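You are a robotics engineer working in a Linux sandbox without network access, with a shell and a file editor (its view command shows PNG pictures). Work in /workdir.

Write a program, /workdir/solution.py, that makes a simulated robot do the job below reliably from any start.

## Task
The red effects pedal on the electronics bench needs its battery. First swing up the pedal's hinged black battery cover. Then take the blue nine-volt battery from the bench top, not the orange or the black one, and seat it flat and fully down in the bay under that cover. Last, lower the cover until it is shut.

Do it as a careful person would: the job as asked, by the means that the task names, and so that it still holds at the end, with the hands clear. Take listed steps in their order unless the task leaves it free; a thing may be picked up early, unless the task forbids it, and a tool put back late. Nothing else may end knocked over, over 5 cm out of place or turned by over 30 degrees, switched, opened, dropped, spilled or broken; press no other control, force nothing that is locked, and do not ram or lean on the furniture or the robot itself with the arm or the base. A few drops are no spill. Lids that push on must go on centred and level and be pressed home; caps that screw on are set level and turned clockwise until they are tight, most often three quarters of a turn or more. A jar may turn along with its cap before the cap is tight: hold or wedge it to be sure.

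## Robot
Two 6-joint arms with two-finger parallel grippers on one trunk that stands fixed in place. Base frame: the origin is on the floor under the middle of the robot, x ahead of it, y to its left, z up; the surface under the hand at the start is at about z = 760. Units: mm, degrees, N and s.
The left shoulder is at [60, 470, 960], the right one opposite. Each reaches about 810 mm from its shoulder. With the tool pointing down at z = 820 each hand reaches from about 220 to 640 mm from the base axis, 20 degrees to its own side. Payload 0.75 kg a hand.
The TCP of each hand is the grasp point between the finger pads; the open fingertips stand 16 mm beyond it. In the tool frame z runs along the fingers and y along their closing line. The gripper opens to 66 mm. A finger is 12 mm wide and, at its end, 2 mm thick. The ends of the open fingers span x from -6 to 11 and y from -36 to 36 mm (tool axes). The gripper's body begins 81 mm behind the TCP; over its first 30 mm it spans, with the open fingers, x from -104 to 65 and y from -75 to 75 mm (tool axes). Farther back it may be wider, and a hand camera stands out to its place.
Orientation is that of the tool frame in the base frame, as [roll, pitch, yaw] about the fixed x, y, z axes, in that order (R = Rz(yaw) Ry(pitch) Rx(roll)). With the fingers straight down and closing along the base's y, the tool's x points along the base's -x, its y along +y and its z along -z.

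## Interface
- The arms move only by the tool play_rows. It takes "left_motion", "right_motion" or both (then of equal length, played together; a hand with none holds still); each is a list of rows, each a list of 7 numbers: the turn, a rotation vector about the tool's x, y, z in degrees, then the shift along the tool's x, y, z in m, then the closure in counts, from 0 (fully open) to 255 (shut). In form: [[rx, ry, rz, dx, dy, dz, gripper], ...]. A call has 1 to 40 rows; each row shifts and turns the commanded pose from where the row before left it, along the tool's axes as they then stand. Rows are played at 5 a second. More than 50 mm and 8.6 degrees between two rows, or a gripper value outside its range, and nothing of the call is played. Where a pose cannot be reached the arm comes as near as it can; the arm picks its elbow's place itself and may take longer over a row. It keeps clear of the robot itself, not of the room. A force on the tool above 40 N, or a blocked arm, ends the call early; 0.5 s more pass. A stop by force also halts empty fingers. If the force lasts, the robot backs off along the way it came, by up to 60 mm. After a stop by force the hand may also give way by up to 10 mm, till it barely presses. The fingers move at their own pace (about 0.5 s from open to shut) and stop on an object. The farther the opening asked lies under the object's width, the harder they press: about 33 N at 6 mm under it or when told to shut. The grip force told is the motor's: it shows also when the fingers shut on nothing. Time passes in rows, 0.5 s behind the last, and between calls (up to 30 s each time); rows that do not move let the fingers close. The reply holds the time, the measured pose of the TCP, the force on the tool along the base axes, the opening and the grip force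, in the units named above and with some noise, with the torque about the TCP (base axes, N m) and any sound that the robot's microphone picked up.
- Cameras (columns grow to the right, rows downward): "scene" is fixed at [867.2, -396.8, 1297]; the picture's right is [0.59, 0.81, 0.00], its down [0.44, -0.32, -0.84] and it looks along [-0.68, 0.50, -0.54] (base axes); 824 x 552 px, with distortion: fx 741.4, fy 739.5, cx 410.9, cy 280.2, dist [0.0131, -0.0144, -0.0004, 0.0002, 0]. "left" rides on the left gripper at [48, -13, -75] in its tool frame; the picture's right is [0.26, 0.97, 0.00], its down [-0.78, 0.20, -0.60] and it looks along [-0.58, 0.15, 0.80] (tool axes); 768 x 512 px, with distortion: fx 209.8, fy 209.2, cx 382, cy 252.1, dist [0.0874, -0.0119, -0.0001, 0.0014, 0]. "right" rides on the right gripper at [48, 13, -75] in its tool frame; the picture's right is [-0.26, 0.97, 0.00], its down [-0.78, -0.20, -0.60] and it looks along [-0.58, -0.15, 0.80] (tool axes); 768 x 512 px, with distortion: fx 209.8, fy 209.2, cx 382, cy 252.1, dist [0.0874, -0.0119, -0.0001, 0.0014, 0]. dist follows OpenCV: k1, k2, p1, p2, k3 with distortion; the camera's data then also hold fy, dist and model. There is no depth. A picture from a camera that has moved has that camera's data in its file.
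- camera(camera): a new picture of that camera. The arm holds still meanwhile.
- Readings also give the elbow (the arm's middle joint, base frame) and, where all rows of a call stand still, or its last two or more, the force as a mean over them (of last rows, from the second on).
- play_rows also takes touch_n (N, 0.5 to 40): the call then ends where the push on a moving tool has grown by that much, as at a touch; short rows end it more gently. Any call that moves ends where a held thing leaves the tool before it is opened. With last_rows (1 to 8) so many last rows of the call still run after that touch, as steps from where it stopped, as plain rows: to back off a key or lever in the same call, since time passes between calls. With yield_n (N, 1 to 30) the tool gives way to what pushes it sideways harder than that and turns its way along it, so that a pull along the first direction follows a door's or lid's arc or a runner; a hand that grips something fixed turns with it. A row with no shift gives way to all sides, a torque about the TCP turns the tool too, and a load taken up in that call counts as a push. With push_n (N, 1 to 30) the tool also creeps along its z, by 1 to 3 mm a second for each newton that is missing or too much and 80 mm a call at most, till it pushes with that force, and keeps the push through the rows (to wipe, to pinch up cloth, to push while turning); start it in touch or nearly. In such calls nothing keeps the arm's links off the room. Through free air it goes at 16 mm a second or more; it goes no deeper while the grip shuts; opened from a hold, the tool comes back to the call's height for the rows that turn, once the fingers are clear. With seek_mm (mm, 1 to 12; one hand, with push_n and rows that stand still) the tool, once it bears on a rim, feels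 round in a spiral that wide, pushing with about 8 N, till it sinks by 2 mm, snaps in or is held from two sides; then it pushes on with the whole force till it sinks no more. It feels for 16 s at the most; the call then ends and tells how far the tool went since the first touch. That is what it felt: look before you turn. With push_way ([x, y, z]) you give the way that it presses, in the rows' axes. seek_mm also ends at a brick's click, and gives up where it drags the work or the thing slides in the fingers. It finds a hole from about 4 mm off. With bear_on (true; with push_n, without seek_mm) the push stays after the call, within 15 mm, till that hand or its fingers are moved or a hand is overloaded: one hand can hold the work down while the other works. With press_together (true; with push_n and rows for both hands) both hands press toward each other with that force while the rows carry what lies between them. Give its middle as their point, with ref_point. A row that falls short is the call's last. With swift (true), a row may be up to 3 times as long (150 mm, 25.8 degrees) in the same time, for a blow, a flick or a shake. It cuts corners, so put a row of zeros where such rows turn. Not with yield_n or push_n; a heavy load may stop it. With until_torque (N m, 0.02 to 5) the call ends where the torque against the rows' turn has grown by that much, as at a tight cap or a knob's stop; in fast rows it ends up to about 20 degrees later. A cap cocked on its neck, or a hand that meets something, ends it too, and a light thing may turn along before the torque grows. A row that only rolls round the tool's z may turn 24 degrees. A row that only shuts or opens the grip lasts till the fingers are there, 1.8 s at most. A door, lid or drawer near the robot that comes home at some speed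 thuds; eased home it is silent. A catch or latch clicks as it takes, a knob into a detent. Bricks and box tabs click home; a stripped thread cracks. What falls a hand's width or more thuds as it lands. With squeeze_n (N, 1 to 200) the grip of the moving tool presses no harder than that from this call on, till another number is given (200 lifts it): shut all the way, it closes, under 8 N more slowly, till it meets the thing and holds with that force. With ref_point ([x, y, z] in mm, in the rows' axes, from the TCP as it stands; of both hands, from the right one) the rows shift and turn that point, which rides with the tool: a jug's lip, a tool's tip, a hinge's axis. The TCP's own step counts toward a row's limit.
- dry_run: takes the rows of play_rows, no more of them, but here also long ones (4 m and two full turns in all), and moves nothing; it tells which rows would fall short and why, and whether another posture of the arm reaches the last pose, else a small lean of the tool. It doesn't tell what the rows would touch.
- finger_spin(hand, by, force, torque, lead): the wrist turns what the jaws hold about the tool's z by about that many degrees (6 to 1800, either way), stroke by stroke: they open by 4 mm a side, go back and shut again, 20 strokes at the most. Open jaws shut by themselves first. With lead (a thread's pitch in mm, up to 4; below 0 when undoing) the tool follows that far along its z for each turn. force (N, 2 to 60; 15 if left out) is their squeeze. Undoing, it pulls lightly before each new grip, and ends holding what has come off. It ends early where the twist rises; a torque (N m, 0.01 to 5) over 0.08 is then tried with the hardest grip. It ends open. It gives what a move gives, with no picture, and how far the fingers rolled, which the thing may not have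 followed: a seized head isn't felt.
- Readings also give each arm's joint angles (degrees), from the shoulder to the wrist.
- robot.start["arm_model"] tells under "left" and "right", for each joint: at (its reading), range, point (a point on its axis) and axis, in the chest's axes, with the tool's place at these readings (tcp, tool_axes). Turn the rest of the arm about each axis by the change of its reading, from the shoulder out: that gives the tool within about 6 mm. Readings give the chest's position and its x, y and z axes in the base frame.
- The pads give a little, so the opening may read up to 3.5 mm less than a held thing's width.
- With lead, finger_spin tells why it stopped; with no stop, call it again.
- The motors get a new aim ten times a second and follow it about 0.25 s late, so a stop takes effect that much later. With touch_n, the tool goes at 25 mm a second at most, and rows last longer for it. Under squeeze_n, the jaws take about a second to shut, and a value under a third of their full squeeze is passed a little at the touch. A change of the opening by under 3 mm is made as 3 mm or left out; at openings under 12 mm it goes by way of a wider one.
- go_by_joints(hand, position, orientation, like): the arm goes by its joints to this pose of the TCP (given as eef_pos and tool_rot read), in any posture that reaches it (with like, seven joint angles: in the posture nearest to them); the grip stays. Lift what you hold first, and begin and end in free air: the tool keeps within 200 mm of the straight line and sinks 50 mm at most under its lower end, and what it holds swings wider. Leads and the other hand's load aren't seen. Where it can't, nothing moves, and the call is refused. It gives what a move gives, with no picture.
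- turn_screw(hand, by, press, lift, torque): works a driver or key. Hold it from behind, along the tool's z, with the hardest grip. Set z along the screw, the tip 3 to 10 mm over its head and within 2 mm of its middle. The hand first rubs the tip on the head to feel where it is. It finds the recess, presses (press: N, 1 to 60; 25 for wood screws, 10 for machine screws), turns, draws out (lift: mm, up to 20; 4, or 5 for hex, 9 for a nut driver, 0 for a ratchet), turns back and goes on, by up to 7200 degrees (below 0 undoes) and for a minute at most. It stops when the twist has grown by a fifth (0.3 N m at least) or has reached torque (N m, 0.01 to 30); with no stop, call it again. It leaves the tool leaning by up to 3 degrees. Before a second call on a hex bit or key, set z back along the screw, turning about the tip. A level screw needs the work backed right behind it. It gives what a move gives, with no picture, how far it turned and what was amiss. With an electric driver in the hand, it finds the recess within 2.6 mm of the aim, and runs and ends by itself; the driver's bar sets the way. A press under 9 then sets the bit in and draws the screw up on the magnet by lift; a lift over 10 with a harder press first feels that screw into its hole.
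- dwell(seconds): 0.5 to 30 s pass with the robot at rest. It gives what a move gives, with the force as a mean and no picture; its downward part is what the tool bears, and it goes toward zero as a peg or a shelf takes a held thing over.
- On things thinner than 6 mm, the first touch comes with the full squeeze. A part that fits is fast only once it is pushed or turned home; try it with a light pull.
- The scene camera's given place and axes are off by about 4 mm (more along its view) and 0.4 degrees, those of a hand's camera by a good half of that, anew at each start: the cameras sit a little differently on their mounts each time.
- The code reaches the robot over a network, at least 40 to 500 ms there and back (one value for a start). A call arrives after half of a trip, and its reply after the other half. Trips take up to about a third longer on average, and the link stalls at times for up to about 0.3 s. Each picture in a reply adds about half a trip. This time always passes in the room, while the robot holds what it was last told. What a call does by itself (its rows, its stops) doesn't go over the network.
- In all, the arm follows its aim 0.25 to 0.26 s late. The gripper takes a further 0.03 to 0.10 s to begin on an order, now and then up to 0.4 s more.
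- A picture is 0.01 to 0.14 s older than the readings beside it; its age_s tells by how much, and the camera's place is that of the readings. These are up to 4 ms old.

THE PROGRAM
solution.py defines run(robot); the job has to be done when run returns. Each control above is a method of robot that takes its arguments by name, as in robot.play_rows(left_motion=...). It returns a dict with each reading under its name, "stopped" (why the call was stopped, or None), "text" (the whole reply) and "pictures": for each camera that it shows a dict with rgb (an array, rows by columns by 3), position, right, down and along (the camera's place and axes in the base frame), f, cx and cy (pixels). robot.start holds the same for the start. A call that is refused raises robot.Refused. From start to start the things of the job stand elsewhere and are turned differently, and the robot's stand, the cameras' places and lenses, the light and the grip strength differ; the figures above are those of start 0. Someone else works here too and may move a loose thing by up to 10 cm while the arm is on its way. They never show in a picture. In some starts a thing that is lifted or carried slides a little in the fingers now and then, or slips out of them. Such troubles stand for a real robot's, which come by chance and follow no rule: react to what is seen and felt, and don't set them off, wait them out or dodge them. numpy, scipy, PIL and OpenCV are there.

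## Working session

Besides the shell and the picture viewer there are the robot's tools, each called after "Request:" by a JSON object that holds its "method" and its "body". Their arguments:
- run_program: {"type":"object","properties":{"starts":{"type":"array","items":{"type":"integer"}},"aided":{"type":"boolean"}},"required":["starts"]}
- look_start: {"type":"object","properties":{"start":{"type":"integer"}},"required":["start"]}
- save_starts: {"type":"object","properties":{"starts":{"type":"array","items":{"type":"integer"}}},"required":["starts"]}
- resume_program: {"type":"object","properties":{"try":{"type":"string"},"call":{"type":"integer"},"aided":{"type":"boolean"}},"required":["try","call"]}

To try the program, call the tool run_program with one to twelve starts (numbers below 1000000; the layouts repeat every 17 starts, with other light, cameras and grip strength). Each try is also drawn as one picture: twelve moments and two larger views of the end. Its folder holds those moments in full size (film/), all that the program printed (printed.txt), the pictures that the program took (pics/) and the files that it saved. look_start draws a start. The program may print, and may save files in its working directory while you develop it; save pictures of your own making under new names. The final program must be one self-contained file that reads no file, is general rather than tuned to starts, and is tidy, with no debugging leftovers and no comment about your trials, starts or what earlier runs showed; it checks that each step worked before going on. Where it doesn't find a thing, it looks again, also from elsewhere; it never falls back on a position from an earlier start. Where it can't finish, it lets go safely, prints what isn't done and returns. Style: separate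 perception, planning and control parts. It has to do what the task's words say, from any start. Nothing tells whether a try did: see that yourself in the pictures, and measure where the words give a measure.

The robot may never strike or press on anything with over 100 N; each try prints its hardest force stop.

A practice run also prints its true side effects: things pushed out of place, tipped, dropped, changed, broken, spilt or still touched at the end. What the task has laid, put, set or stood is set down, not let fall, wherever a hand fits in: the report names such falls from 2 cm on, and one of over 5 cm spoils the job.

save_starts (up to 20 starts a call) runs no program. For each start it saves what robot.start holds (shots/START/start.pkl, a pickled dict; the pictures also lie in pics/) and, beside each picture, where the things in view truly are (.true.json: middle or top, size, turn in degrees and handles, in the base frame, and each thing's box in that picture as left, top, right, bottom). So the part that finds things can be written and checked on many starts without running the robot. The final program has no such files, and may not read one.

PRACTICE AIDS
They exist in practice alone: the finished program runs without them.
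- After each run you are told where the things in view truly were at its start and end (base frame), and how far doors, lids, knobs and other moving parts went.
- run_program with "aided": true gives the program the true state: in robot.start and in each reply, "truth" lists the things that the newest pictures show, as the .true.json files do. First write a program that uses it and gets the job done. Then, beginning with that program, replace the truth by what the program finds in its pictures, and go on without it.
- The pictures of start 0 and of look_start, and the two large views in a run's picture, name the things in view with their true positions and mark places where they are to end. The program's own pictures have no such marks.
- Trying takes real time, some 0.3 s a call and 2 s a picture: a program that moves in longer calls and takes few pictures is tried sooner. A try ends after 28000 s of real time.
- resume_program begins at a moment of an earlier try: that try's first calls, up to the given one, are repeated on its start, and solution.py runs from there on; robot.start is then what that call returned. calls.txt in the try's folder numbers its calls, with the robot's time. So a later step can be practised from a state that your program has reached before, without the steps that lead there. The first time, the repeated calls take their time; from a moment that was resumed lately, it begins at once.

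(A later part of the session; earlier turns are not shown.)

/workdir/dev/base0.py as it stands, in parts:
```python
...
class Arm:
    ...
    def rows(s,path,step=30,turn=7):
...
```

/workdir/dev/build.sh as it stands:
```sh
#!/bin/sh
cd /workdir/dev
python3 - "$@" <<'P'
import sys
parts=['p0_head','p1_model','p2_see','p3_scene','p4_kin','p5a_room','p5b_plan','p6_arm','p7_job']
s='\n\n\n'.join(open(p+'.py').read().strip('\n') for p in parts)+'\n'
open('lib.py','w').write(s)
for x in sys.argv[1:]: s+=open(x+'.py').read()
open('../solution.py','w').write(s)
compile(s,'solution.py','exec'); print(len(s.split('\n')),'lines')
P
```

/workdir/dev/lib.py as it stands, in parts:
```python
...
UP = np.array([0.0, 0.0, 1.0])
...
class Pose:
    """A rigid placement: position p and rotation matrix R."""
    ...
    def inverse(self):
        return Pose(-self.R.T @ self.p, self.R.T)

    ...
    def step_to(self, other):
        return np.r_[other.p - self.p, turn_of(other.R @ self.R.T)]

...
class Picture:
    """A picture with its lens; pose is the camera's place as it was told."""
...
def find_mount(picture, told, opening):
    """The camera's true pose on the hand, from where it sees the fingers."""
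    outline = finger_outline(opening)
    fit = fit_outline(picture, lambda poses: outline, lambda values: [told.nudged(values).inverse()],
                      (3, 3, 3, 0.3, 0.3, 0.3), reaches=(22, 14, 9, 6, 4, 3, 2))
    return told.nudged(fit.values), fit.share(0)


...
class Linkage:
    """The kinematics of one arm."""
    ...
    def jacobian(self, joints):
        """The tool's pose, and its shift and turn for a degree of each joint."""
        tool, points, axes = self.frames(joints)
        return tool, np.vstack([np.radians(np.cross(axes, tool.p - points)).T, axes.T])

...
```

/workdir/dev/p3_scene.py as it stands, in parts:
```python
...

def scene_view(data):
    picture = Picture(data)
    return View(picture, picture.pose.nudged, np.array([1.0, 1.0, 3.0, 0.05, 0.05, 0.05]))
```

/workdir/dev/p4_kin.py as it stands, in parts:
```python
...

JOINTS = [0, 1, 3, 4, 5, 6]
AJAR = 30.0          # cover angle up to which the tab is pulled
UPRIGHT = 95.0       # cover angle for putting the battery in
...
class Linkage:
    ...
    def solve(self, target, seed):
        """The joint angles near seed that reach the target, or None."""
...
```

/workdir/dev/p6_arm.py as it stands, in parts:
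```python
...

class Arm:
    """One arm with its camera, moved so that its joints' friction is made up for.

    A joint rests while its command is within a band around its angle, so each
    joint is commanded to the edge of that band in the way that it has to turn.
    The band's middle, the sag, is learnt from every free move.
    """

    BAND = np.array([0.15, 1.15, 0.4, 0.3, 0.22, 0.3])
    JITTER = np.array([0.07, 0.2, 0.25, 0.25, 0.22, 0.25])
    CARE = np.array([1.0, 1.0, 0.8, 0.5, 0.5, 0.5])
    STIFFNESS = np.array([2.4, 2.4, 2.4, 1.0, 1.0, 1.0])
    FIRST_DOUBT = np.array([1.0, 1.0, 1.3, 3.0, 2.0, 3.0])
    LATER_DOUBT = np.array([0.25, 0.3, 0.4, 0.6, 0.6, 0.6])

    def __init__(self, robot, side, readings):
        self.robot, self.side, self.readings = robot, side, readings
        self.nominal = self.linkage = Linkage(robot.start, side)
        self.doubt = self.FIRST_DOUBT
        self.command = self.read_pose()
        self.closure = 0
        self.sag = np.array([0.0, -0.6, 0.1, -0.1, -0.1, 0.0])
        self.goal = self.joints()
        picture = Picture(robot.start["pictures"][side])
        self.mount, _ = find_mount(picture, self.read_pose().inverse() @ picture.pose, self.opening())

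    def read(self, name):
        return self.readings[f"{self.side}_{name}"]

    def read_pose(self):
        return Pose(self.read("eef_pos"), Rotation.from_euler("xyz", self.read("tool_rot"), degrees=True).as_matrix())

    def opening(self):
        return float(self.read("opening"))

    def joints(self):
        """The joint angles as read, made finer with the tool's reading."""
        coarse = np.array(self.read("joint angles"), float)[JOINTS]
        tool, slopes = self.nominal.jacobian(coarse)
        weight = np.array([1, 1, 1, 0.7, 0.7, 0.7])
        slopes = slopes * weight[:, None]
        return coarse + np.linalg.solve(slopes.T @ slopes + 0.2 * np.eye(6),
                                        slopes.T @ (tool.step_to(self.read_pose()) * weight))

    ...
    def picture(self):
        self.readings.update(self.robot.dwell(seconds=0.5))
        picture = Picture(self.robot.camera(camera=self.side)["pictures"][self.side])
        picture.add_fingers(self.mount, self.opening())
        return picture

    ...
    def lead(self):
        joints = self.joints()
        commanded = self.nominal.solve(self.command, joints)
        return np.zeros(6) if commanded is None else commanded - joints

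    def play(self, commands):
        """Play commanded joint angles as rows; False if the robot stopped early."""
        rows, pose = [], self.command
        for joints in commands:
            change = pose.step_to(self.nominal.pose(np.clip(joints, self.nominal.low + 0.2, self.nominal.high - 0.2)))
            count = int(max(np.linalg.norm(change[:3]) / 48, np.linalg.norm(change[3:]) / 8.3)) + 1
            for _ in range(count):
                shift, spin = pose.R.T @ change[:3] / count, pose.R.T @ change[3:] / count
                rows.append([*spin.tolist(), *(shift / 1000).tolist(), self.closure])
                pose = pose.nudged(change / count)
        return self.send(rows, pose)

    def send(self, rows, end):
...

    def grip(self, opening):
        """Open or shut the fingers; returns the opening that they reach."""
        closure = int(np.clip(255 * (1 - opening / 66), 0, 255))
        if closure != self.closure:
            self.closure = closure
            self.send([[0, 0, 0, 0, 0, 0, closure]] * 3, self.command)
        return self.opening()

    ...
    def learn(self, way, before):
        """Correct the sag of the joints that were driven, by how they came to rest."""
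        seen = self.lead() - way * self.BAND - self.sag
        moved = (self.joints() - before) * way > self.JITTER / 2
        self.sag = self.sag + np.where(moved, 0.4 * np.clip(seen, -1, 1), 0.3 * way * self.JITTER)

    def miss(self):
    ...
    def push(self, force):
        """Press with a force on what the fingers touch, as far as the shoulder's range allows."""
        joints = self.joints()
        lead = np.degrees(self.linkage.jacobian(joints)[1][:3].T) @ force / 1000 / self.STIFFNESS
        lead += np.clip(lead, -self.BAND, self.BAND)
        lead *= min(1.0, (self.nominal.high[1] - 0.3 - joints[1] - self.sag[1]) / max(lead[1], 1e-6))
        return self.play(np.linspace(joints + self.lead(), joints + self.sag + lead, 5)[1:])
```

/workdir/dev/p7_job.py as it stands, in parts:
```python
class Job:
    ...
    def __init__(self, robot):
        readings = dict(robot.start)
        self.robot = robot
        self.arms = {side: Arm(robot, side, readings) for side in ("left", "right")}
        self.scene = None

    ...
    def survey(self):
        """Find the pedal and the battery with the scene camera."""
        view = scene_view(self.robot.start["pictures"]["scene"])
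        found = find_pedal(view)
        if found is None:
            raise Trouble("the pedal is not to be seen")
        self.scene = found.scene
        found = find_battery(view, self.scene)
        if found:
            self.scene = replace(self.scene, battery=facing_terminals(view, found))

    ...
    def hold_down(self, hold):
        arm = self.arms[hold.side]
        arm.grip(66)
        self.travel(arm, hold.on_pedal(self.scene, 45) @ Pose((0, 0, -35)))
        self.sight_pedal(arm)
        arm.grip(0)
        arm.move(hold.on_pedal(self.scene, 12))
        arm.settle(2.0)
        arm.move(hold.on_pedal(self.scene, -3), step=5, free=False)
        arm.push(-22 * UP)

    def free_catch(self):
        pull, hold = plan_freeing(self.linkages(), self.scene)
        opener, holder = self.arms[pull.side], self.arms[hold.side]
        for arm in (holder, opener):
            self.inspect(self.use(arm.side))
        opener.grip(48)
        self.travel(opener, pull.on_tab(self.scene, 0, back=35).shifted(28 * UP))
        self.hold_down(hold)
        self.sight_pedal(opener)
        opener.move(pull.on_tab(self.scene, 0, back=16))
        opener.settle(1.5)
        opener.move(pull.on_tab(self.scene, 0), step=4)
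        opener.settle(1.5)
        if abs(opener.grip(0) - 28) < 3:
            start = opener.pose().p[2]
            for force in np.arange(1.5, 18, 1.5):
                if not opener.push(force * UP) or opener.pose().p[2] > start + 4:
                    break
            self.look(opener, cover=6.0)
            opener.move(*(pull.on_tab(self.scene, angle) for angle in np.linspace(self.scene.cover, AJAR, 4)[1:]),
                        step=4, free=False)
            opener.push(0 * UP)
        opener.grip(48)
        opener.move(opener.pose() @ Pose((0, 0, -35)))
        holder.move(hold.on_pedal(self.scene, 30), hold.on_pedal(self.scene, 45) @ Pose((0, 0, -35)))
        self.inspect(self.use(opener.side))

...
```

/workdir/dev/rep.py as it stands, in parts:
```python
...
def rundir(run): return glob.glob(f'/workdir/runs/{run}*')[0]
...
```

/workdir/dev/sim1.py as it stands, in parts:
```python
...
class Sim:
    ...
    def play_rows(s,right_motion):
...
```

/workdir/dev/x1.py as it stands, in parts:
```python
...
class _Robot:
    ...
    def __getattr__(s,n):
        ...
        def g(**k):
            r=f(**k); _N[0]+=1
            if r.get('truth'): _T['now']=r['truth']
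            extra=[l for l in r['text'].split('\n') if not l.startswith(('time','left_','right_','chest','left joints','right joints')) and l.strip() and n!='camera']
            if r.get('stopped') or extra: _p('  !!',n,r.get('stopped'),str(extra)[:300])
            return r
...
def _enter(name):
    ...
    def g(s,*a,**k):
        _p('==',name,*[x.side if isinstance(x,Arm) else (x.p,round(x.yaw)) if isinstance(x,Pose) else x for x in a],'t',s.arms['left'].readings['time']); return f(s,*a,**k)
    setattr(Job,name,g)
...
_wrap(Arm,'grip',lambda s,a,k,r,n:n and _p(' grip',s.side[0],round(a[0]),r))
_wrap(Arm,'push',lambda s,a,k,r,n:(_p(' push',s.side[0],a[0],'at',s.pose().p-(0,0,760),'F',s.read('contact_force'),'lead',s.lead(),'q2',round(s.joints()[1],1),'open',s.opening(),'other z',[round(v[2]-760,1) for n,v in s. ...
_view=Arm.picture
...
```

```bash
cd /workdir/dev; grep -m1 -A0 "stopped in row" ../runs/012_start13/trace.txt | cut -c1-700; cat > t5.py <<'E'
exec(open('rep.py').read()); np.set_printoptions(precision=2)
for run,lim in (('011',170),('012',22)):
    L=pickle.load(open(rundir(run)+'/log.pkl','rb'))
    for side in ('left','right'):
        K=Linkage(L['start'],side); X=[];Y=[]
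        for e in [e for e in L['log'] if e['kind'] in('go','push')][:lim]:
            if e['side']!=side or (run=='012' and side=='left' and len(X)>=6): continue
            J=K.jacobian(e['q'])[1]; tau=np.degrees(J[:3]).T@np.array(e['F'])/1000+J[3:].T@np.array(e['T'])
            X.append(e['lead']); Y.append(-tau)
        X,Y=np.array(X),np.array(Y); print(run,side,len(X))
        fit=[np.polyfit(X[:,j],Y[:,j],1) for j in range(6)]
        print('  K',np.array([f[0] for f in fit]),'zero',np.array([-f[1]/f[0] for f in fit]),'res deg',np.array([np.std(Y[:,j]-np.polyval(fit[j],X[:,j]))/fit[j][0] for j in range(6)]))
        if run=='011': print(np.c_[X[:,1],Y[:,1],X[:,2],Y[:,2],X[:,3],Y[:,3]][:14])
E
python3 t5.py
```

```text
[24]   !! play_rows stopped in row 1 (left hand): the force on the tool passed its limit at 45 N (the readings are from after the stop); the commanded pose is now the measured one ['stops so far: 1, the hardest at 45 N', 'stopped in row 1 (left hand): the force on the tool passed its limit at 45 N (the readings are from after the stop); the commanded pose is now the measured one']
011 left 48
  K [0.66 3.33 5.33 1.16 4.55 0.05] zero [ 0.09 -0.19 -0.09 -0.22 -0.04 -0.77] res deg [2.66 0.74 0.64 0.35 0.46 2.32]
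[[ 0.58 -0.63 -0.01 -4.9  -0.28 -0.47]
 [-0.62 -0.36  0.04  4.46 -0.1  -0.15]
 [ 0.78  0.8  -0.7  -3.26 -0.78  0.45]
 [ 0.52  1.53 -0.25 -2.84 -0.16  0.38]
 [ 0.36  3.05  0.59  1.36 -0.46 -0.07]
 [ 4.84 19.75  2.4  13.51 -1.23 -1.94]
 [-1.93 -2.66  0.13  3.14 -0.5  -0.21]
 [-0.72 -0.3   0.22  4.13 -0.29  0.1 ]
 [ 0.47  0.42  0.23 -2.45 -0.25 -0.12]
 [-0.47 -0.26 -0.13  4.07 -0.05 -0.1 ]
 [ 0.81  0.81 -0.55 -3.55  0.11  0.4 ]
 [ 0.5   1.17  0.02 -3.18 -0.1   0.47]
 [ 0.6   2.48  0.43  0.61 -0.18 -0.28]
 [ 5.01 20.06  2.09 15.45 -2.66 -3.24]]
011 right 70
  K [ 0.76  2.02  6.83  0.76  2.61 -0.03] zero [-0.16 -0.09  0.05  0.61 -0.16 -0.92] res deg [ 1.49  0.69  0.3   0.63  0.69 -1.97]
[[-0.65 -0.19 -0.02  3.97  0.02 -0.21]
 [ 0.55  0.47 -0.11 -2.84 -0.24 -0.26]
 [ 0.47  1.62 -0.19 -0.98  0.01 -0.17]
 [ 0.65  0.84 -0.3  -3.24  0.06 -0.51]
 [ 0.52  0.05 -0.47 -4.04  0.24 -0.75]
 [-1.24 -2.   -0.26 -1.8  -0.38 -0.66]
 [-1.94 -5.07 -0.72 -3.14 -0.04 -1.17]
 [-2.71 -6.83 -0.29 -3.49 -0.52 -1.22]
 [-2.66 -7.06 -0.4  -4.22 -0.33 -1.38]
 [-0.55 -0.41  0.12 -0.25 -0.08 -0.34]
 [-1.98 -2.45  0.72  2.84  0.29  0.46]
 [-1.58 -1.6   0.22  3.49  0.82  0.48]
 [-0.39 -0.07 -0.11  3.93 -0.03 -0.14]
 [ 0.65  0.02 -0.44 -3.94 -0.54 -0.44]]
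012 left 6
  K [ 4.58  4.47  6.52  1.29  5.1  -0.18] zero [ 0.13  0.09  0.46 -0.08  0.07  0.2 ] res deg [ 0.46  0.46  0.56  0.21  0.31 -0.57]
012 right 14
  K [ 2.95  2.62  6.02  0.87  6.28 -0.01] zero [ 0.07  0.07 -0.07  0.4  -0.1  -1.55] res deg [ 0.47  0.39  0.43  0.45  0.17 -6.85]
```

```bash
cd /workdir/dev; python3 - <<'E'
s=open('p6_arm.py').read()
s=s.replace('''class Arm:
''','''class Controls:
    """The robot, its newest readings and the poses that its hands were last told to take."""

    def __init__(self, robot):
        self.robot, self.readings = robot, dict(robot.start)
        self.commands = {side: self.pose(side) for side in SIDES}

    def pose(self, side):
        angles = Rotation.from_euler("xyz", self.readings[f"{side}_tool_rot"], degrees=True)
        return Pose(self.readings[f"{side}_eef_pos"], angles.as_matrix())

    def note(self, reply):
        """Keep a reply's readings; False if the call was stopped, which resets the commands."""
        self.readings.update(reply)
        if reply["stopped"]:
            self.commands = {side: self.pose(side) for side in SIDES}
        return not reply["stopped"]

    def play(self, side, rows, end):
        self.commands[side] = end
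        return all(self.note(self.robot.play_rows(**{f"{side}_motion": rows[first:first + 40]}))
                   for first in range(0, len(rows), 40))

    def picture(self, camera):
        self.note(self.robot.dwell(seconds=0.5))
        return Picture(self.robot.camera(camera=camera)["pictures"][camera])


class Arm:
''')
a=s.index('    def __init__(self, robot, side, readings):'); b=s.index('    def opening(self):')
s=s[:a]+'''    def __init__(self, controls, side):
        start = controls.robot.start
        self.controls, self.side = controls, side
        self.nominal = self.linkage = Linkage(start, side)
        self.doubt = self.FIRST_DOUBT
        self.closure = 0
        self.sag = np.array([0.0, -0.6, 0.1, -0.1, -0.1, 0.0])
        self.goal = self.joints()
        picture = Picture(start["pictures"][side])
        self.mount, _ = find_mount(picture, controls.pose(side).inverse() @ picture.pose, self.opening())

    def read(self, name):
        return self.controls.readings[f"{self.side}_{name}"]

'''+s[b:]
s=s.replace("tool.step_to(self.read_pose())","tool.step_to(self.controls.pose(self.side))")
s=s.replace('''        self.readings.update(self.robot.dwell(seconds=0.5))
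        picture = Picture(self.robot.camera(camera=self.side)["pictures"][self.side])
''','''        picture = self.controls.picture(self.side)
''')
s=s.replace("self.nominal.solve(self.command, joints)","self.nominal.solve(self.controls.commands[self.side], joints)")
s=s.replace("rows, pose = [], self.command","rows, pose = [], self.controls.commands[self.side]")
a=s.index('        return self.send(rows, pose)'); b=s.index('    def grip(')
s=s[:a]+'        return self.controls.play(self.side, rows, pose)\n\n'+s[b:]
s=s.replace("self.send([[0, 0, 0, 0, 0, 0, closure]] * 3, self.command)","self.controls.play(self.side, [[0, 0, 0, 0, 0, 0, closure]] * 3, self.controls.commands[self.side])")
s=s.replace('''        self.sag = self.sag + np.where(moved, 0.4 * np.clip(seen, -1, 1), 0.3 * way * self.JITTER)
''','''        if np.abs(seen * moved).max() > 2.5:
            # The robot has cut a row short, so its command is not the one that was sent.
            self.controls.commands[self.side] = self.nominal.pose(self.joints() + self.sag + way * self.BAND)
        else:
            self.sag = self.sag + np.where(moved, 0.4 * seen, 0.3 * way * self.JITTER)
''')
s=s.replace("STIFFNESS = np.array([2.4, 2.4, 2.4, 1.0, 1.0, 1.0])","STIFFNESS = np.array([4.0, 4.0, 6.0, 1.3, 4.5, 1.0])")
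open('p6_arm.py','w').write(s)
s=open('p4_kin.py').read()
s=s.replace("JOINTS = [0, 1, 3, 4, 5, 6]\n",'SIDES = ("left", "right")\nJOINTS = [0, 1, 3, 4, 5, 6]\n')
open('p4_kin.py','w').write(s)
s=open('p3_scene.py').read()
s=s.replace('''def scene_view(data):
    picture = Picture(data)
''','''def scene_view(picture):
''')
open('p3_scene.py','w').write(s)
s=open('p7_job.py').read()
s=s.replace('''        readings = dict(robot.start)
        self.robot = robot
        self.arms = {side: Arm(robot, side, readings) for side in ("left", "right")}''','''        self.controls = Controls(robot)
        self.arms = {side: Arm(self.controls, side) for side in SIDES}''')
s=s.replace('scene_view(self.robot.start["pictures"]["scene"])','scene_view(Picture(self.controls.robot.start["pictures"]["scene"]))')
s=s.replace("        arm.push(-22 * UP)\n","        arm.push(-14 * UP)\n        arm.push(-22 * UP)\n")
s=s.replace("np.arange(1.5, 18, 1.5)","range(2, 26, 2)")
open('p7_job.py','w').write(s)
s=open('x1.py').read()
s=s.replace("s.readings.items()","s.controls.readings.items()").replace("s.arms['left'].readings","s.controls.readings").replace("'right joints'))","'right joints','stops so far','stopped in'))")
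open('x1.py','w').write(s)
E
./build.sh x1
```

```text
1517 lines
```

Request:
{"method": "run_program", "body": {"starts": [13], "aided": true}}

```text
start 13: the program ran to its end; ended at 329 s after 149 calls; force stops 0; side effects: none; picture: runs/013_start13/film.png
truly, at the start (base frame, mm): overdrive battery cover middle [521.0, -50.0, 802.0], turned to -0.0 degrees (shut 0.0, open 100.0); nine-volt battery middle [454.0, 26.0, 768.0], turned -29.0 degrees; overdrive battery bay top [527.0, -50.0, 778.0], turned -90.0 degrees; pick punch lever middle [555.0, -320.0, 903.0], turned to -0.0 degrees (shut 0.0, open 50.0); battery tester load button middle [514.0, 160.0, 792.0], slid to -0.0 (shut 0.0, open 3.0); celluloid strip middle [570.0, -185.0, 762.0], turned -84.0 degrees; celluloid strip middle [570.0, -185.0, 761.0], turned -90.0 degrees; battery tester middle [550.0, 160.0, 779.0], turned -90.0 degrees; overdrive footswitch middle [584.0, -50.0, 810.0], slid to -0.0 (shut 0.0, open 3.0); overdrive level knob middle [616.0, -72.0, 813.0], turned to 135.0 degrees (shut 0.0, open 270.0); overdrive pedal middle [570.0, -50.0, 782.0], turned -90.0 degrees; nine-volt battery middle [585.0, 60.0, 768.0], turned -82.0 degrees; overdrive drive knob middle [616.0, -28.0, 813.0], turned to 67.5 degrees (shut 0.0, open 270.0); second red patch lead plug middle [510.0, 293.0, 766.0], turned -179.0 degrees; metronome pendulum middle [544.0, -502.0, 884.0], turned to 0.0 degrees (shut -30.0, open 30.0); metronome tempo weight middle [541.0, -501.0, 873.0], slid to -0.0 (shut 0.0, open 80.0)
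truly, at the end (base frame, mm): overdrive battery cover middle [521.0, -58.0, 802.0], turned to -0.0 degrees (shut 0.0, open 100.0); nine-volt battery middle [454.0, 26.0, 768.0], turned -29.0 degrees; overdrive battery bay top [527.0, -58.0, 778.0], turned -87.0 degrees; pick punch lever middle [555.0, -320.0, 903.0], turned to -0.0 degrees (shut 0.0, open 50.0); second red patch lead plug middle [510.0, 293.0, 766.0], turned -179.0 degrees; battery tester load button middle [514.0, 160.0, 792.0], slid to -0.0 (shut 0.0, open 3.0); metronome pendulum middle [544.0, -502.0, 884.0], turned to 0.0 degrees (shut -30.0, open 30.0); battery tester middle [550.0, 160.0, 779.0], turned -90.0 degrees; celluloid strip middle [570.0, -185.0, 762.0], turned -84.0 degrees; celluloid strip middle [570.0, -185.0, 761.0], turned -90.0 degrees; second blue patch lead plug middle [580.0, 283.0, 766.0], turned -179.0 degrees; red patch lead middle [530.0, 460.0, 764.0]; overdrive footswitch middle [584.0, -55.0, 810.0], slid to -0.0 (shut 0.0, open 3.0); metronome middle [583.0, -509.0, 865.0], turned -100.0 degrees; overdrive level knob middle [617.0, -75.0, 813.0], turned to 135.0 degrees (shut 0.0, open 270.0); overdrive pedal middle [570.0, -56.0, 782.0], turned -87.0 degrees
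truly, parts that move: overdrive battery cover turns from 0 (shut) to 100 (open) degrees: -0 at the start, -0 to 0.4 on the way, -0 at the end; pick punch lever turns from 0 (shut) to 50 (open) degrees: -0 at the start, -0 to -0 on the way, -0 at the end; battery tester load button slides from 0 (shut) to 3 (open) mm: -0 at the start, -0 to -0 on the way, -0 at the end; overdrive footswitch slides from 0 (shut) to 3 (open) mm: -0 at the start, -0 to -0 on the way, -0 at the end; overdrive level knob turns from 0 (shut) to 270 (open) degrees: 135 at the start, 135 to 135 on the way, 135 at the end; overdrive drive knob turns from 0 (shut) to 270 (open) degrees: 67.5 at the start, 67.5 to 67.5 on the way, 67.5 at the end; metronome pendulum turns from -30 (shut) to 30 (open) degrees: 0 at the start, 0 to 0 on the way, 0 at the end; metronome tempo weight slides from 0 (shut) to 80 (open) mm: -0 at the start, -0 to -0 on the way, -0 at the end
Not done: the cover does not open.
```

```bash
cd /workdir/runs/013_start13; cut -c1-250 trace.txt | tail -n +10 | head -130
```

```text
[10] == hold_down Stance(side='left', tilt=50, heading=-70) t 31.2
[11]  go l 21 at [556.3  -2.5 124.6] miss [ 1.1 -0.3  4.8 -0.1 -0.6  0.1] 
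[13]  LOOK l ped 0.92/76 cov 0.61/46 bat 0.00/0 err [-0.1 -0.1  0.  -0.4 -0.  -0.2] P [567.1 -59.8] -0.8 cover 0.6 B [-116.3   77.     8.5] -30 0 || P [570.0, -50.0] 0.0 0 cover -0.0 B [-116.   76.    8.] -29 0
[13]  LOOK l ped 0.92/76 cov 0.61/46 bat 0.00/0 err [ 0. -0. -0. -0.  0. -0.] P [567.2 -59.8] -0.9 cover 0.6 B [-116.3   77.     8.5] -30 0 || P [570.0, -50.0] 0.0 0 cover -0.0 B [-116.   76.    8.] -29 0
[14]  grip l 0 0.0
[15]  go l 5 at [566.2 -31.8  70.1] miss [ 1.4  0.5  3.9 -0.4 -0.4 -0.2] 
[16]  settle l 1 True [ 0.5  0.4  0.7  0.8 -0.2  0.9]
[17]  go l 3 at [569.1 -32.3  64.1] miss [-1.5  1.  -5.2  0.4  0.1 -0.1] touch
[18]  push l [ -0.  -0. -14.] at [568.7 -32.8  64.2] F [-8.0, 5.8, 21.2] lead [-0.1  3.2  1.3 -1.5  0.4  0.1] q2 63.5 open 0.0 other z [69.9]
[19]  push l [ -0.  -0. -22.] at [568.8 -32.8  64.3] F [-16.1, 10.3, 27.9] lead [-0.1  4.6  2.  -1.5  0.5 -0.7] q2 63.5 open 0.0 other z [69.8]
[21]  LOOK r ped 0.69/106 cov 0.96/43 bat 1.00/48 err [-0.  -0.2 -0.1 -0.1  0.3  0.1] P [568.1 -58.4] -1.0 cover 0.1 B [-117.1   77.1    8.5] -29 0 || P [570.0, -50.0] 0.0 0 cover -0.0 B [-116.   76.    8.] -29 0
[22]  go r 3 at [461.7 -57.1  43.9] miss [-0.3  0.4  0.7  0.2 -0.2  0.1] 
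[22]  settle r 0 True [-0.3  0.4  0.7  0.2 -0.2  0.1]
[23]  go r 4 at [475.9 -56.1  43.2] miss [ 1.5 -0.9  1.4  0.1 -0.3  0. ] 
[24]  settle r 1 True [ 0.2 -0.3 -0.6  0.3  0.4  0.3]
[25]  grip r 0 28.8
[26]  push r [0. 0. 2.] at [477.2 -57.3  45.5] F [2.9, 7.6, -2.2] lead [-0.1 -1.2 -0.  -0.2 -0.3 -0. ] q2 46.9 open 28.8 other z [61.1]
[27]  push r [0. 0. 4.] at [477.4 -57.4  45.7] F [-4.6, -6.2, -4.1] lead [ 0.  -1.7 -0.2 -0.9 -0.2  0.3] q2 46.8 open 28.8 other z [61.1]
[28]  push r [0. 0. 6.] at [477.5 -57.6  45.7] F [-2.2, -0.9, -7.6] lead [ 0.  -2.3 -0.4 -0.9 -0.2  0.2] q2 46.8 open 28.8 other z [61.1]
[29]  push r [0. 0. 8.] at [477.5 -57.6  46. ] F [-5.1, -8.5, -12.7] lead [-0.  -2.9 -0.6 -1.1 -0.3  0.3] q2 46.8 open 28.8 other z [61.1]
[30]  push r [ 0.  0. 10.] at [477.4 -57.5  46.4] F [-3.1, -5.2, -13.9] lead [-0.  -3.1 -0.7 -1.3 -0.2  0.2] q2 46.7 open 28.8 other z [61.2]
[31]  push r [ 0.  0. 12.] at [477.6 -57.4  46.6] F [1.8, 8.9, -16.3] lead [ 0.  -3.5 -0.7 -1.7 -0.2  0.6] q2 46.7 open 28.8 other z [61.2]
[32]  push r [ 0.  0. 14.] at [477.6 -57.5  46.7] F [2.5, 7.0, -16.9] lead [ 0.  -3.7 -1.  -1.5 -0.1  0.2] q2 46.7 open 28.8 other z [61.2]
[33]  push r [ 0.  0. 16.] at [477.8 -57.5  46.9] F [-2.7, -2.5, -19.7] lead [ 0.  -4.  -1.1 -1.6 -0.1  0.1] q2 46.6 open 28.8 other z [61.3]
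[34]  push r [ 0.  0. 18.] at [477.9 -57.4  47.4] F [-4.2, -5.8, -20.0] lead [-0.  -4.3 -1.1 -1.8 -0.2  0.2] q2 46.6 open 28.8 other z [61.4]
[35]  push r [ 0.  0. 20.] at [478.1 -57.2  48.1] F [-4.6, -5.0, -19.8] lead [-0.  -4.6 -1.2 -1.7 -0.2  0. ] q2 46.6 open 28.8 other z [62.0]
[36]  push r [ 0.  0. 22.] at [478.1 -56.7  49.4] F [2.0, 4.8, -25.9] lead [-0.1 -4.9 -1.3 -1.9 -0.3  0.1] q2 46.6 open 28.8 other z [62.5]
[38]  LOOK r ped 0.45/61 cov 0.81/17 bat 1.00/35 err [-0.   0.1  0.   0.1 -0.3 -0.2] P [568.1 -58.4] -1.0 cover 4.0 B [-116.1   76.8    9.8] -29 0 || P [571.0, -49.0] 0.0 1 cover 0.1 B [-117.   75.    8.] -29 0
[39]  go r 10 at [476.5 -62.5  47.4] miss [ 9.1  5.4 33.6  2.7 -2.8 -0.8] touch
[40]  push r [0. 0. 0.] at [476.6 -62.9  46.5] F [3.4, 4.5, -2.8] lead [ 0.1 -0.7  0.2 -0.2 -0.2  0.2] q2 46.1 open 28.8 other z [61.0]
[41]  grip r 48 47.9
[42]  go r 3 at [452.7 -62.   71.3] miss [ 0.4  0.5  1.3  0.2 -0.1  0.1] 
[43]  go l 6 at [557.8  -2.8 120.5] miss [ 2.1 -1.8  9.  -0.5 -0.7  0.3] 
[44]  go l 21 at [298.3 270.1 244.9] miss [ 1.7 -0.1 -4.9  1.3  0.6 -0.1] 
[45]  go r 6 at [432.8 -56.2 125.7] miss [ 0.4  0.  -0.7  0.   0.2  0.1] 
[46]  grip r 66 65.8
[48]  LOOK r ped 0.97/152 cov 1.00/92 bat 1.00/64 err [-0.   0.2  0.1  0.4 -0.1  0.1] P [566.4 -60.1] 0.1 cover 0.0 B [-114.8   81.5    9.8] -31 0 || P [569.0, -52.0] 1.0 0 cover -0.0 B [-113.6   80.     8. ] -30 0
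[48] == free_catch t 108.3
[49]  go r 13 at [ 298.2 -270.6  244.7] miss [ 1.8  0.6 -4.7 -1.1  0.6 -0.1] 
[50]  go l 15 at [433.7 -60.8 122.7] miss [-2.3  0.4  2.3 -0.2  0.2 -0.2] 
[51]  grip l 66 65.8
[53]  LOOK l ped 0.97/151 cov 1.00/93 bat 1.00/64 err [ 0.2  0.1  0.1  0.4  0.1 -0.3] P [567.4 -58.8] 0.7 cover 0.2 B [-114.9   81.1    9.8] -30 0 || P [569.0, -52.0] 1.0 0 cover -0.0 B [-113.6   80.     8. ] -30 0
[54]  go l 15 at [298.5 270.6 242.3] miss [ 1.5 -0.6 -2.3  0.7  0.3  0.1] 
[55]  go r 13 at [433.7 -61.7 120.9] miss [-1.3  1.2  4.1  0.6  0.3 -0.2] 
[57]  LOOK r ped 0.97/151 cov 1.00/92 bat 1.00/64 err [ 0.  -0.  -0.   0.1 -0.  -0.1] P [566.3 -59.6] 0.2 cover 0.0 B [-114.6   81.7    9.7] -31 0 || P [569.0, -52.0] 1.0 0 cover -0.0 B [-113.6   80.     8. ] -30 0
[58]  grip r 48 47.9
[59]  go r 8 at [441.  -60.4  71.3] miss [-0.5  0.2  1.3  0.   0.1  0.1] 
[59] == hold_down Stance(side='left', tilt=50, heading=-70) t 137.2
[60]  go l 21 at [555.3  -6.6 124.7] miss [ 1.5  0.6  4.7 -0.  -0.9  0.1] 
[62]  LOOK l ped 0.93/75 cov 0.62/44 bat 0.00/0 err [-0.2 -0.1 -0.  -0.3 -0.1 -0.1] P [566.1 -62.1] 0.2 cover 0.3 B [-114.6   81.7    9.7] -31 0 || P [569.0, -52.0] 1.0 0 cover -0.0 B [-113.6   80.     8. ] -30 0
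[62]  LOOK l ped 0.93/75 cov 0.61/44 bat 0.00/0 err [-0. -0. -0. -0.  0.  0.] P [566.1 -62.1] 0.2 cover 0.4 B [-114.6   81.7    9.7] -31 0 || P [569.0, -52.0] 1.0 0 cover -0.0 B [-113.6   80.     8. ] -30 0
[63]  grip l 0 0.0
[64]  go l 5 at [563.9 -35.9  70.7] miss [ 2.1  2.3  3.2 -0.2 -0.3  0.1] 
[66]  settle l 2 True [-0.9 -0.6  0.1  0.5 -0.5  0.7]
[67]  go l 3 at [567.8 -36.8  63.9] miss [-1.8  3.2 -5.   0.7  0.6 -0.3] touch
[68]  push l [ -0.  -0. -14.] at [567.  -37.6  64.1] F [-12.7, 9.6, 21.1] lead [ 0.   3.1  1.6 -1.4 -0.1 -0.1] q2 63.4 open 0.0 other z [70.0]
[69]  push l [ -0.  -0. -22.] at [567.  -37.6  64.2] F [4.7, -3.1, 28.5] lead [ 0.1  4.6  2.1 -1.6  0.2  0. ] q2 63.3 open 0.0 other z [69.7]
[71]  LOOK r ped 0.69/109 cov 0.88/38 bat 1.00/50 err [ 0.  -0.2 -0.1 -0.1  0.3  0.1] P [567.6 -60.9] -0.1 cover 0.3 B [-115.8   81.9    9.7] -31 0 || P [569.0, -52.0] 1.0 0 cover -0.0 B [-113.6   80.     8. ] -30 0
[72]  go r 3 at [461.6 -61.5  43. ] miss [-0.7  0.7  1.6 -0.1 -0.1  0. ] 
[73]  settle r 1 True [-0.5 -0.5 -0.3 -0.   0.6  0.2]
[74]  go r 4 at [474.6 -60.3  43. ] miss [ 2.3 -0.5  1.6  0.2 -0.1  0.1] 
[75]  settle r 1 True [ 0.3 -0.1  0.5  0.3  0.4  0.1]
[76]  grip r 0 28.0
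[77]  push r [0. 0. 2.] at [476.9 -60.8  44.6] F [4.6, 11.1, -2.4] lead [-0.  -1.1 -0.3 -0.1 -0.2 -0.2] q2 46.0 open 28.0 other z [60.6]
[78]  push r [0. 0. 4.] at [477.  -60.6  45. ] F [-0.7, 0.1, -4.7] lead [ 0.  -1.6 -0.4 -0.6 -0.1  0.1] q2 46.0 open 28.0 other z [60.6]
[79]  push r [0. 0. 6.] at [476.9 -60.7  45.2] F [-5.0, -8.2, -9.0] lead [-0.  -2.2 -0.6 -0.7 -0.3 -0.1] q2 46.0 open 28.0 other z [60.7]
[80]  push r [0. 0. 8.] at [476.9 -60.4  45.9] F [-3.6, -11.3, -13.1] lead [-0.  -2.8 -0.6 -1.3 -0.3  0.3] q2 45.9 open 28.0 other z [60.7]
[81]  push r [ 0.  0. 10.] at [477.  -60.3  45.9] F [-1.4, -0.6, -15.0] lead [ 0.  -3.1 -0.9 -1.  -0.1 -0.1] q2 45.9 open 28.0 other z [60.6]
[82]  push r [ 0.  0. 12.] at [477.1 -60.4  46.1] F [-5.1, -6.0, -16.0] lead [ 0.  -3.3 -1.1 -1.3 -0.   0.2] q2 45.8 open 28.0 other z [60.7]
[83]  push r [ 0.  0. 14.] at [476.9 -60.4  46.3] F [-4.4, -5.1, -17.8] lead [-0.1 -3.7 -1.1 -1.2 -0.2 -0.2] q2 45.8 open 28.0 other z [60.8]
[84]  push r [ 0.  0. 16.] at [477.4 -60.1  47.1] F [3.1, 9.4, -18.0] lead [-0.  -3.9 -1.2 -1.1 -0.1 -0.3] q2 45.8 open 28.0 other z [61.0]
[85]  push r [ 0.  0. 18.] at [477.2 -59.8  47.9] F [-6.8, -8.1, -22.9] lead [-0.1 -4.2 -1.3 -1.7 -0.2 -0. ] q2 45.7 open 28.0 other z [61.7]
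[86]  push r [ 0.  0. 20.] at [477.6 -59.2  48.7] F [-2.5, -4.0, -24.4] lead [-0.  -4.5 -1.4 -1.5 -0.1 -0.2] q2 45.7 open 28.0 other z [62.0]
[88]  LOOK r ped 0.45/61 cov 0.71/15 bat 1.00/35 err [-0.   0.   0.1  0.2 -0.3 -0.2] P [567.6 -60.9] -0.1 cover 4.4 B [-113.9   81.4   10.8] -31 0 || P [570.0, -51.0] 0.0 1 cover 0.1 B [-116.   77.    8.] -29 0
[89]  go r 11 at [476.2 -63.7  48.2] miss [ 8.8  2.9 32.8  1.9 -2.9 -0.5] touch
[90]  push r [0. 0. 0.] at [476.4 -63.9  46.3] F [5.1, 9.8, -3.7] lead [ 0.1 -0.6 -0.2  0.1  0.2 -0.5] q2 45.4 open 28.0 other z [60.6]
[91]  grip r 48 48.2
[92]  go r 3 at [453.  -64.7  69.7] miss [-0.   0.7  2.5 -0.3 -0.4  0.3] 
[93]  go l 6 at [557.1  -6.1 121.1] miss [ 1.4 -1.1  8.4 -0.1 -0.3  0.1] 
[94]  go l 21 at [300.8 270.2 246. ] miss [-0.8 -0.2 -6.   0.9  0.5 -0.4] 
[95]  go r 6 at [432.5 -61.1 125. ] miss [ 0.1  0.3 -0.   0.3  0.3 -0.4] 
[96]  grip r 66 66.1
[98]  LOOK r ped 0.99/154 cov 1.00/92 bat 1.00/64 err [-0.   0.2  0.1  0.3 -0.1  0.1] P [566.  -62.4] 1.0 cover 0.2 B [-113.4   85.7   10.8] -32 0 || P [569.0, -54.0] 2.0 0 cover -0.0 B [-112.1   84.     8. ] -31 0
[98] == free_catch t 215.4
[99]  go r 13 at [ 298.9 -269.1  245.3] miss [ 1.1 -0.9 -5.3 -1.1  0.8 -0.4] 
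[100]  go l 15 at [429.1 -67.2 123.7] miss [1.9 2.5 1.3 0.1 0.1 0.2] 
[101]  grip l 66 65.8
[103]  LOOK l ped 0.97/153 cov 1.00/93 bat 0.92/59 err [ 0.1  0.1  0.1  0.4  0.  -0.2] P [567.1 -61.4] 1.6 cover 0.2 B [-113.6   85.    10.8] -32 0 || P [569.0, -54.0] 2.0 0 cover -0.0 B [-112.1   84.     8. ] -31 0
[104]  go l 16 at [298.3 272.1 243.5] miss [ 1.7 -2.1 -3.5  0.9  0.4 -0.1] 
[105]  go r 13 at [432.8 -66.5 120.9] miss [-0.6  1.4  4.1  0.3  0.   0.1] 
[107]  LOOK r ped 0.97/150 cov 1.00/93 bat 1.00/64 err [-0.   0.  -0.   0.1 -0.  -0.1] P [565.8 -62.2] 1.0 cover 0.2 B [-113.2   85.7   10.8] -32 0 || P [569.0, -54.0] 2.0 0 cover -0.0 B [-112.1   84.     8. ] -31 0
[108]  grip r 48 47.9
[109]  go r 9 at [441.7 -64.9  71.3] miss [-1.6  0.5  1.3  0.2  0.2  0.2] 
[109] == hold_down Stance(side='left', tilt=50, heading=-70) t 245.1
[110]  go l 20 at [553.5 -10.3 123.2] miss [ 2.1  1.6  6.2 -0.  -0.7 -0.1] 
[112]  LOOK l ped 0.93/76 cov 0.60/43 bat 0.00/0 err [-0.1 -0.1 -0.  -0.2 -0.1 -0.1] P [565.6 -64.2] 1.2 cover 0.3 B [-113.2   85.7   10.8] -32 0 || P [569.0, -54.0] 2.0 0 cover -0.0 B [-112.1   84.     8. ] -31 0
[112]  LOOK l ped 0.93/76 cov 0.60/43 bat 0.00/0 err [-0. -0.  0.  0.  0.  0.] P [565.5 -64.3] 1.2 cover 0.3 B [-113.2   85.7   10.8] -32 0 || P [569.0, -54.0] 2.0 0 cover -0.0 B [-112.1   84.     8. ] -31 0
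[113]  grip l 0 0.0
[114]  go l 4 at [564.2 -37.1  69.7] miss [ 0.7  1.3  4.2 -0.2 -0.3  0.1] 
[116]  settle l 2 True [ 0.2  0.8 -0.6 -1.  -0.7  0.6]
[117]  go l 4 at [565.9 -38.1  63.8] miss [-0.9  2.3 -4.9  0.5  0.2 -0.3] touch
[118]  push l [ -0.  -0. -14.] at [566.6 -37.9  63.9] F [-14.8, 10.4, 21.0] lead [ 0.1  3.2  1.9 -1.4  0.3 -0.3] q2 62.9 open 0.0 other z [69.3]
[119]  push l [ -0.  -0. -22.] at [566.4 -38.   63.9] F [-8.7, 6.6, 29.9] lead [ 0.1  4.6  2.6 -1.2  0.1 -0.3] q2 62.9 open 0.0 other z [69.2]
[121]  LOOK r ped 0.66/103 cov 0.91/39 bat 1.00/49 err [ 0.  -0.3 -0.1 -0.1  0.1  0.2] P [567.4 -63. ] 0.6 cover 0.5 B [-114.8   85.9   10.8] -33 0 || P [569.0, -54.0] 2.0 0 cover -0.0 B [-112.1   84.     8. ] -31 0
[122]  go r 3 at [461.6 -64.8  43.4] miss [-0.9  0.6  1.2  0.2  0.2 -0.1] 
[122]  settle r 0 True [-0.9  0.6  1.2  0.2  0.2 -0.1]
[123]  go r 4 at [476.7 -64.1  42.7] miss [ 0.   0.   1.9  0.4 -0.5 -0.1] 
[124]  settle r 1 True [ 0.3 -0.5  0.7  0.1  0.   0.5]
[125]  grip r 0 27.7
[126]  push r [0. 0. 2.] at [476.1 -63.8  44.4] F [1.6, 0.7, -3.5] lead [ 0.1 -1.1 -0.2 -0.1  0.   0. ] q2 45.6 open 27.7 other z [60.3]
[127]  push r [0. 0. 4.] at [476.2 -63.8  44.6] F [-1.5, -2.4, -6.1] lead [ 0.1 -1.7 -0.4 -0.4  0.1 -0. ] q2 45.5 open 27.7 other z [60.3]
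[128]  push r [0. 0. 6.] at [476.1 -63.8  44.9] F [-3.5, -7.8, -9.8] lead [ 0.1 -2.3 -0.6 -0.8  0.1  0.2] q2 45.5 open 27.7 other z [60.4]
[129]  push r [0. 0. 8.] at [476.3 -63.7  45.3] F [1.8, 1.5, -13.0] lead [ 0.1 -2.9 -0.7 -0.9 -0.   0.2] q2 45.5 open 27.7 other z [60.4]
[130]  push r [ 0.  0. 10.] at [476.2 -63.7  45.4] F [-2.0, -5.1, -15.3] lead [ 0.2 -3.1 -0.9 -1.   0.2  0.2] q2 45.4 open 27.7 other z [60.4]
[131]  push r [ 0.  0. 12.] at [476.3 -63.7  45.7] F [-0.4, -0.7, -17.0] lead [ 0.1 -3.5 -0.9 -1.2  0.1  0.2] q2 45.4 open 27.7 other z [60.5]
[132]  push r [ 0.  0. 14.] at [476.3 -63.7  46. ] F [0.2, -0.4, -17.1] lead [ 0.1 -3.7 -1.1 -1.3  0.1  0.1] q2 45.4 open 27.7 other z [60.6]
[133]  push r [ 0.  0. 16.] at [476.6 -63.6  46.7] F [2.7, 5.0, -18.7] lead [ 0.1 -4.  -1.2 -1.2  0.1 -0.1] q2 45.4 open 27.7 other z [61.2]
[134]  push r [ 0.  0. 18.] at [477.  -63.3  47.6] F [2.6, 7.0, -22.2] lead [ 0.1 -4.3 -1.3 -1.1  0.1 -0.4] q2 45.3 open 27.7 other z [61.5]
[135]  push r [ 0.  0. 20.] at [476.9 -63.   48.2] F [-2.8, -1.6, -24.8] lead [ 0.1 -4.6 -1.4 -1.5  0.2 -0.1] q2 45.3 open 27.7 other z [61.7]
[136]  push r [ 0.  0. 22.] at [477.1 -62.8  49.2] F [-2.6, -3.5, -26.0] lead [ 0.1 -4.9 -1.5 -1.7  0.1 -0.1] q2 45.3 open 27.7 other z [62.1]
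[138]  LOOK r ped 0.80/85 cov 0.41/7 bat 0.00/0 err [ 0.1  0.3  0.4 -0.1  0.4 -0.2] P [570.2 -62.8] 1.1 cover -2.9 B [-114.8   85.9   10.8] -33 0 || P [570.0, -53.0] 1.0 2 cover 0.1 B [-114.6   81.     8. ] -30 0
[138]  LOOK r ped 0.76/83 cov 0.78/18 bat 0.08/3 err [-0.   0.1  0.  -0.3  0.2 -0.1] P [569.4 -63.5] 2.0 cover 2.0 B [-114.8   85.9   10.8] -33 0 || P [570.0, -53.0] 1.0 2 cover 0.1 B [-114.6   81.     8. ] -30 0
[139]  go r 12 at [475.1 -71.7  41.7] miss [11.8  5.3 39.3  2.3 -3.2 -0.1] touch
[140]  push r [0. 0. 0.] at [474.8 -72.1  40.6] F [3.9, 4.8, -3.8] lead [ 0.1 -0.7 -0.1  0.3  0.1 -0.1] q2 44.3 open 28.0 other z [60.7]
[141]  grip r 48 47.9
[142]  go r 3 at [451.3 -73.5  65.8] miss [0.4 1.3 1.2 0.1 0.3 0.4] 
[143]  go l 6 at [556.7  -9.7 118.2] miss [ 1.7 -0.5 11.3 -0.6 -0.9  0. ] 
[144]  go l 20 at [299.3 272.2 243.9] miss [ 0.7 -2.2 -3.9  0.8  1.   0. ] 
[145]  go r 7 at [434.  -67.9 126.5] miss [ 0.5 -0.3 -1.5  0.1  0.  -0.3] 
[146]  grip r 66 65.8
```

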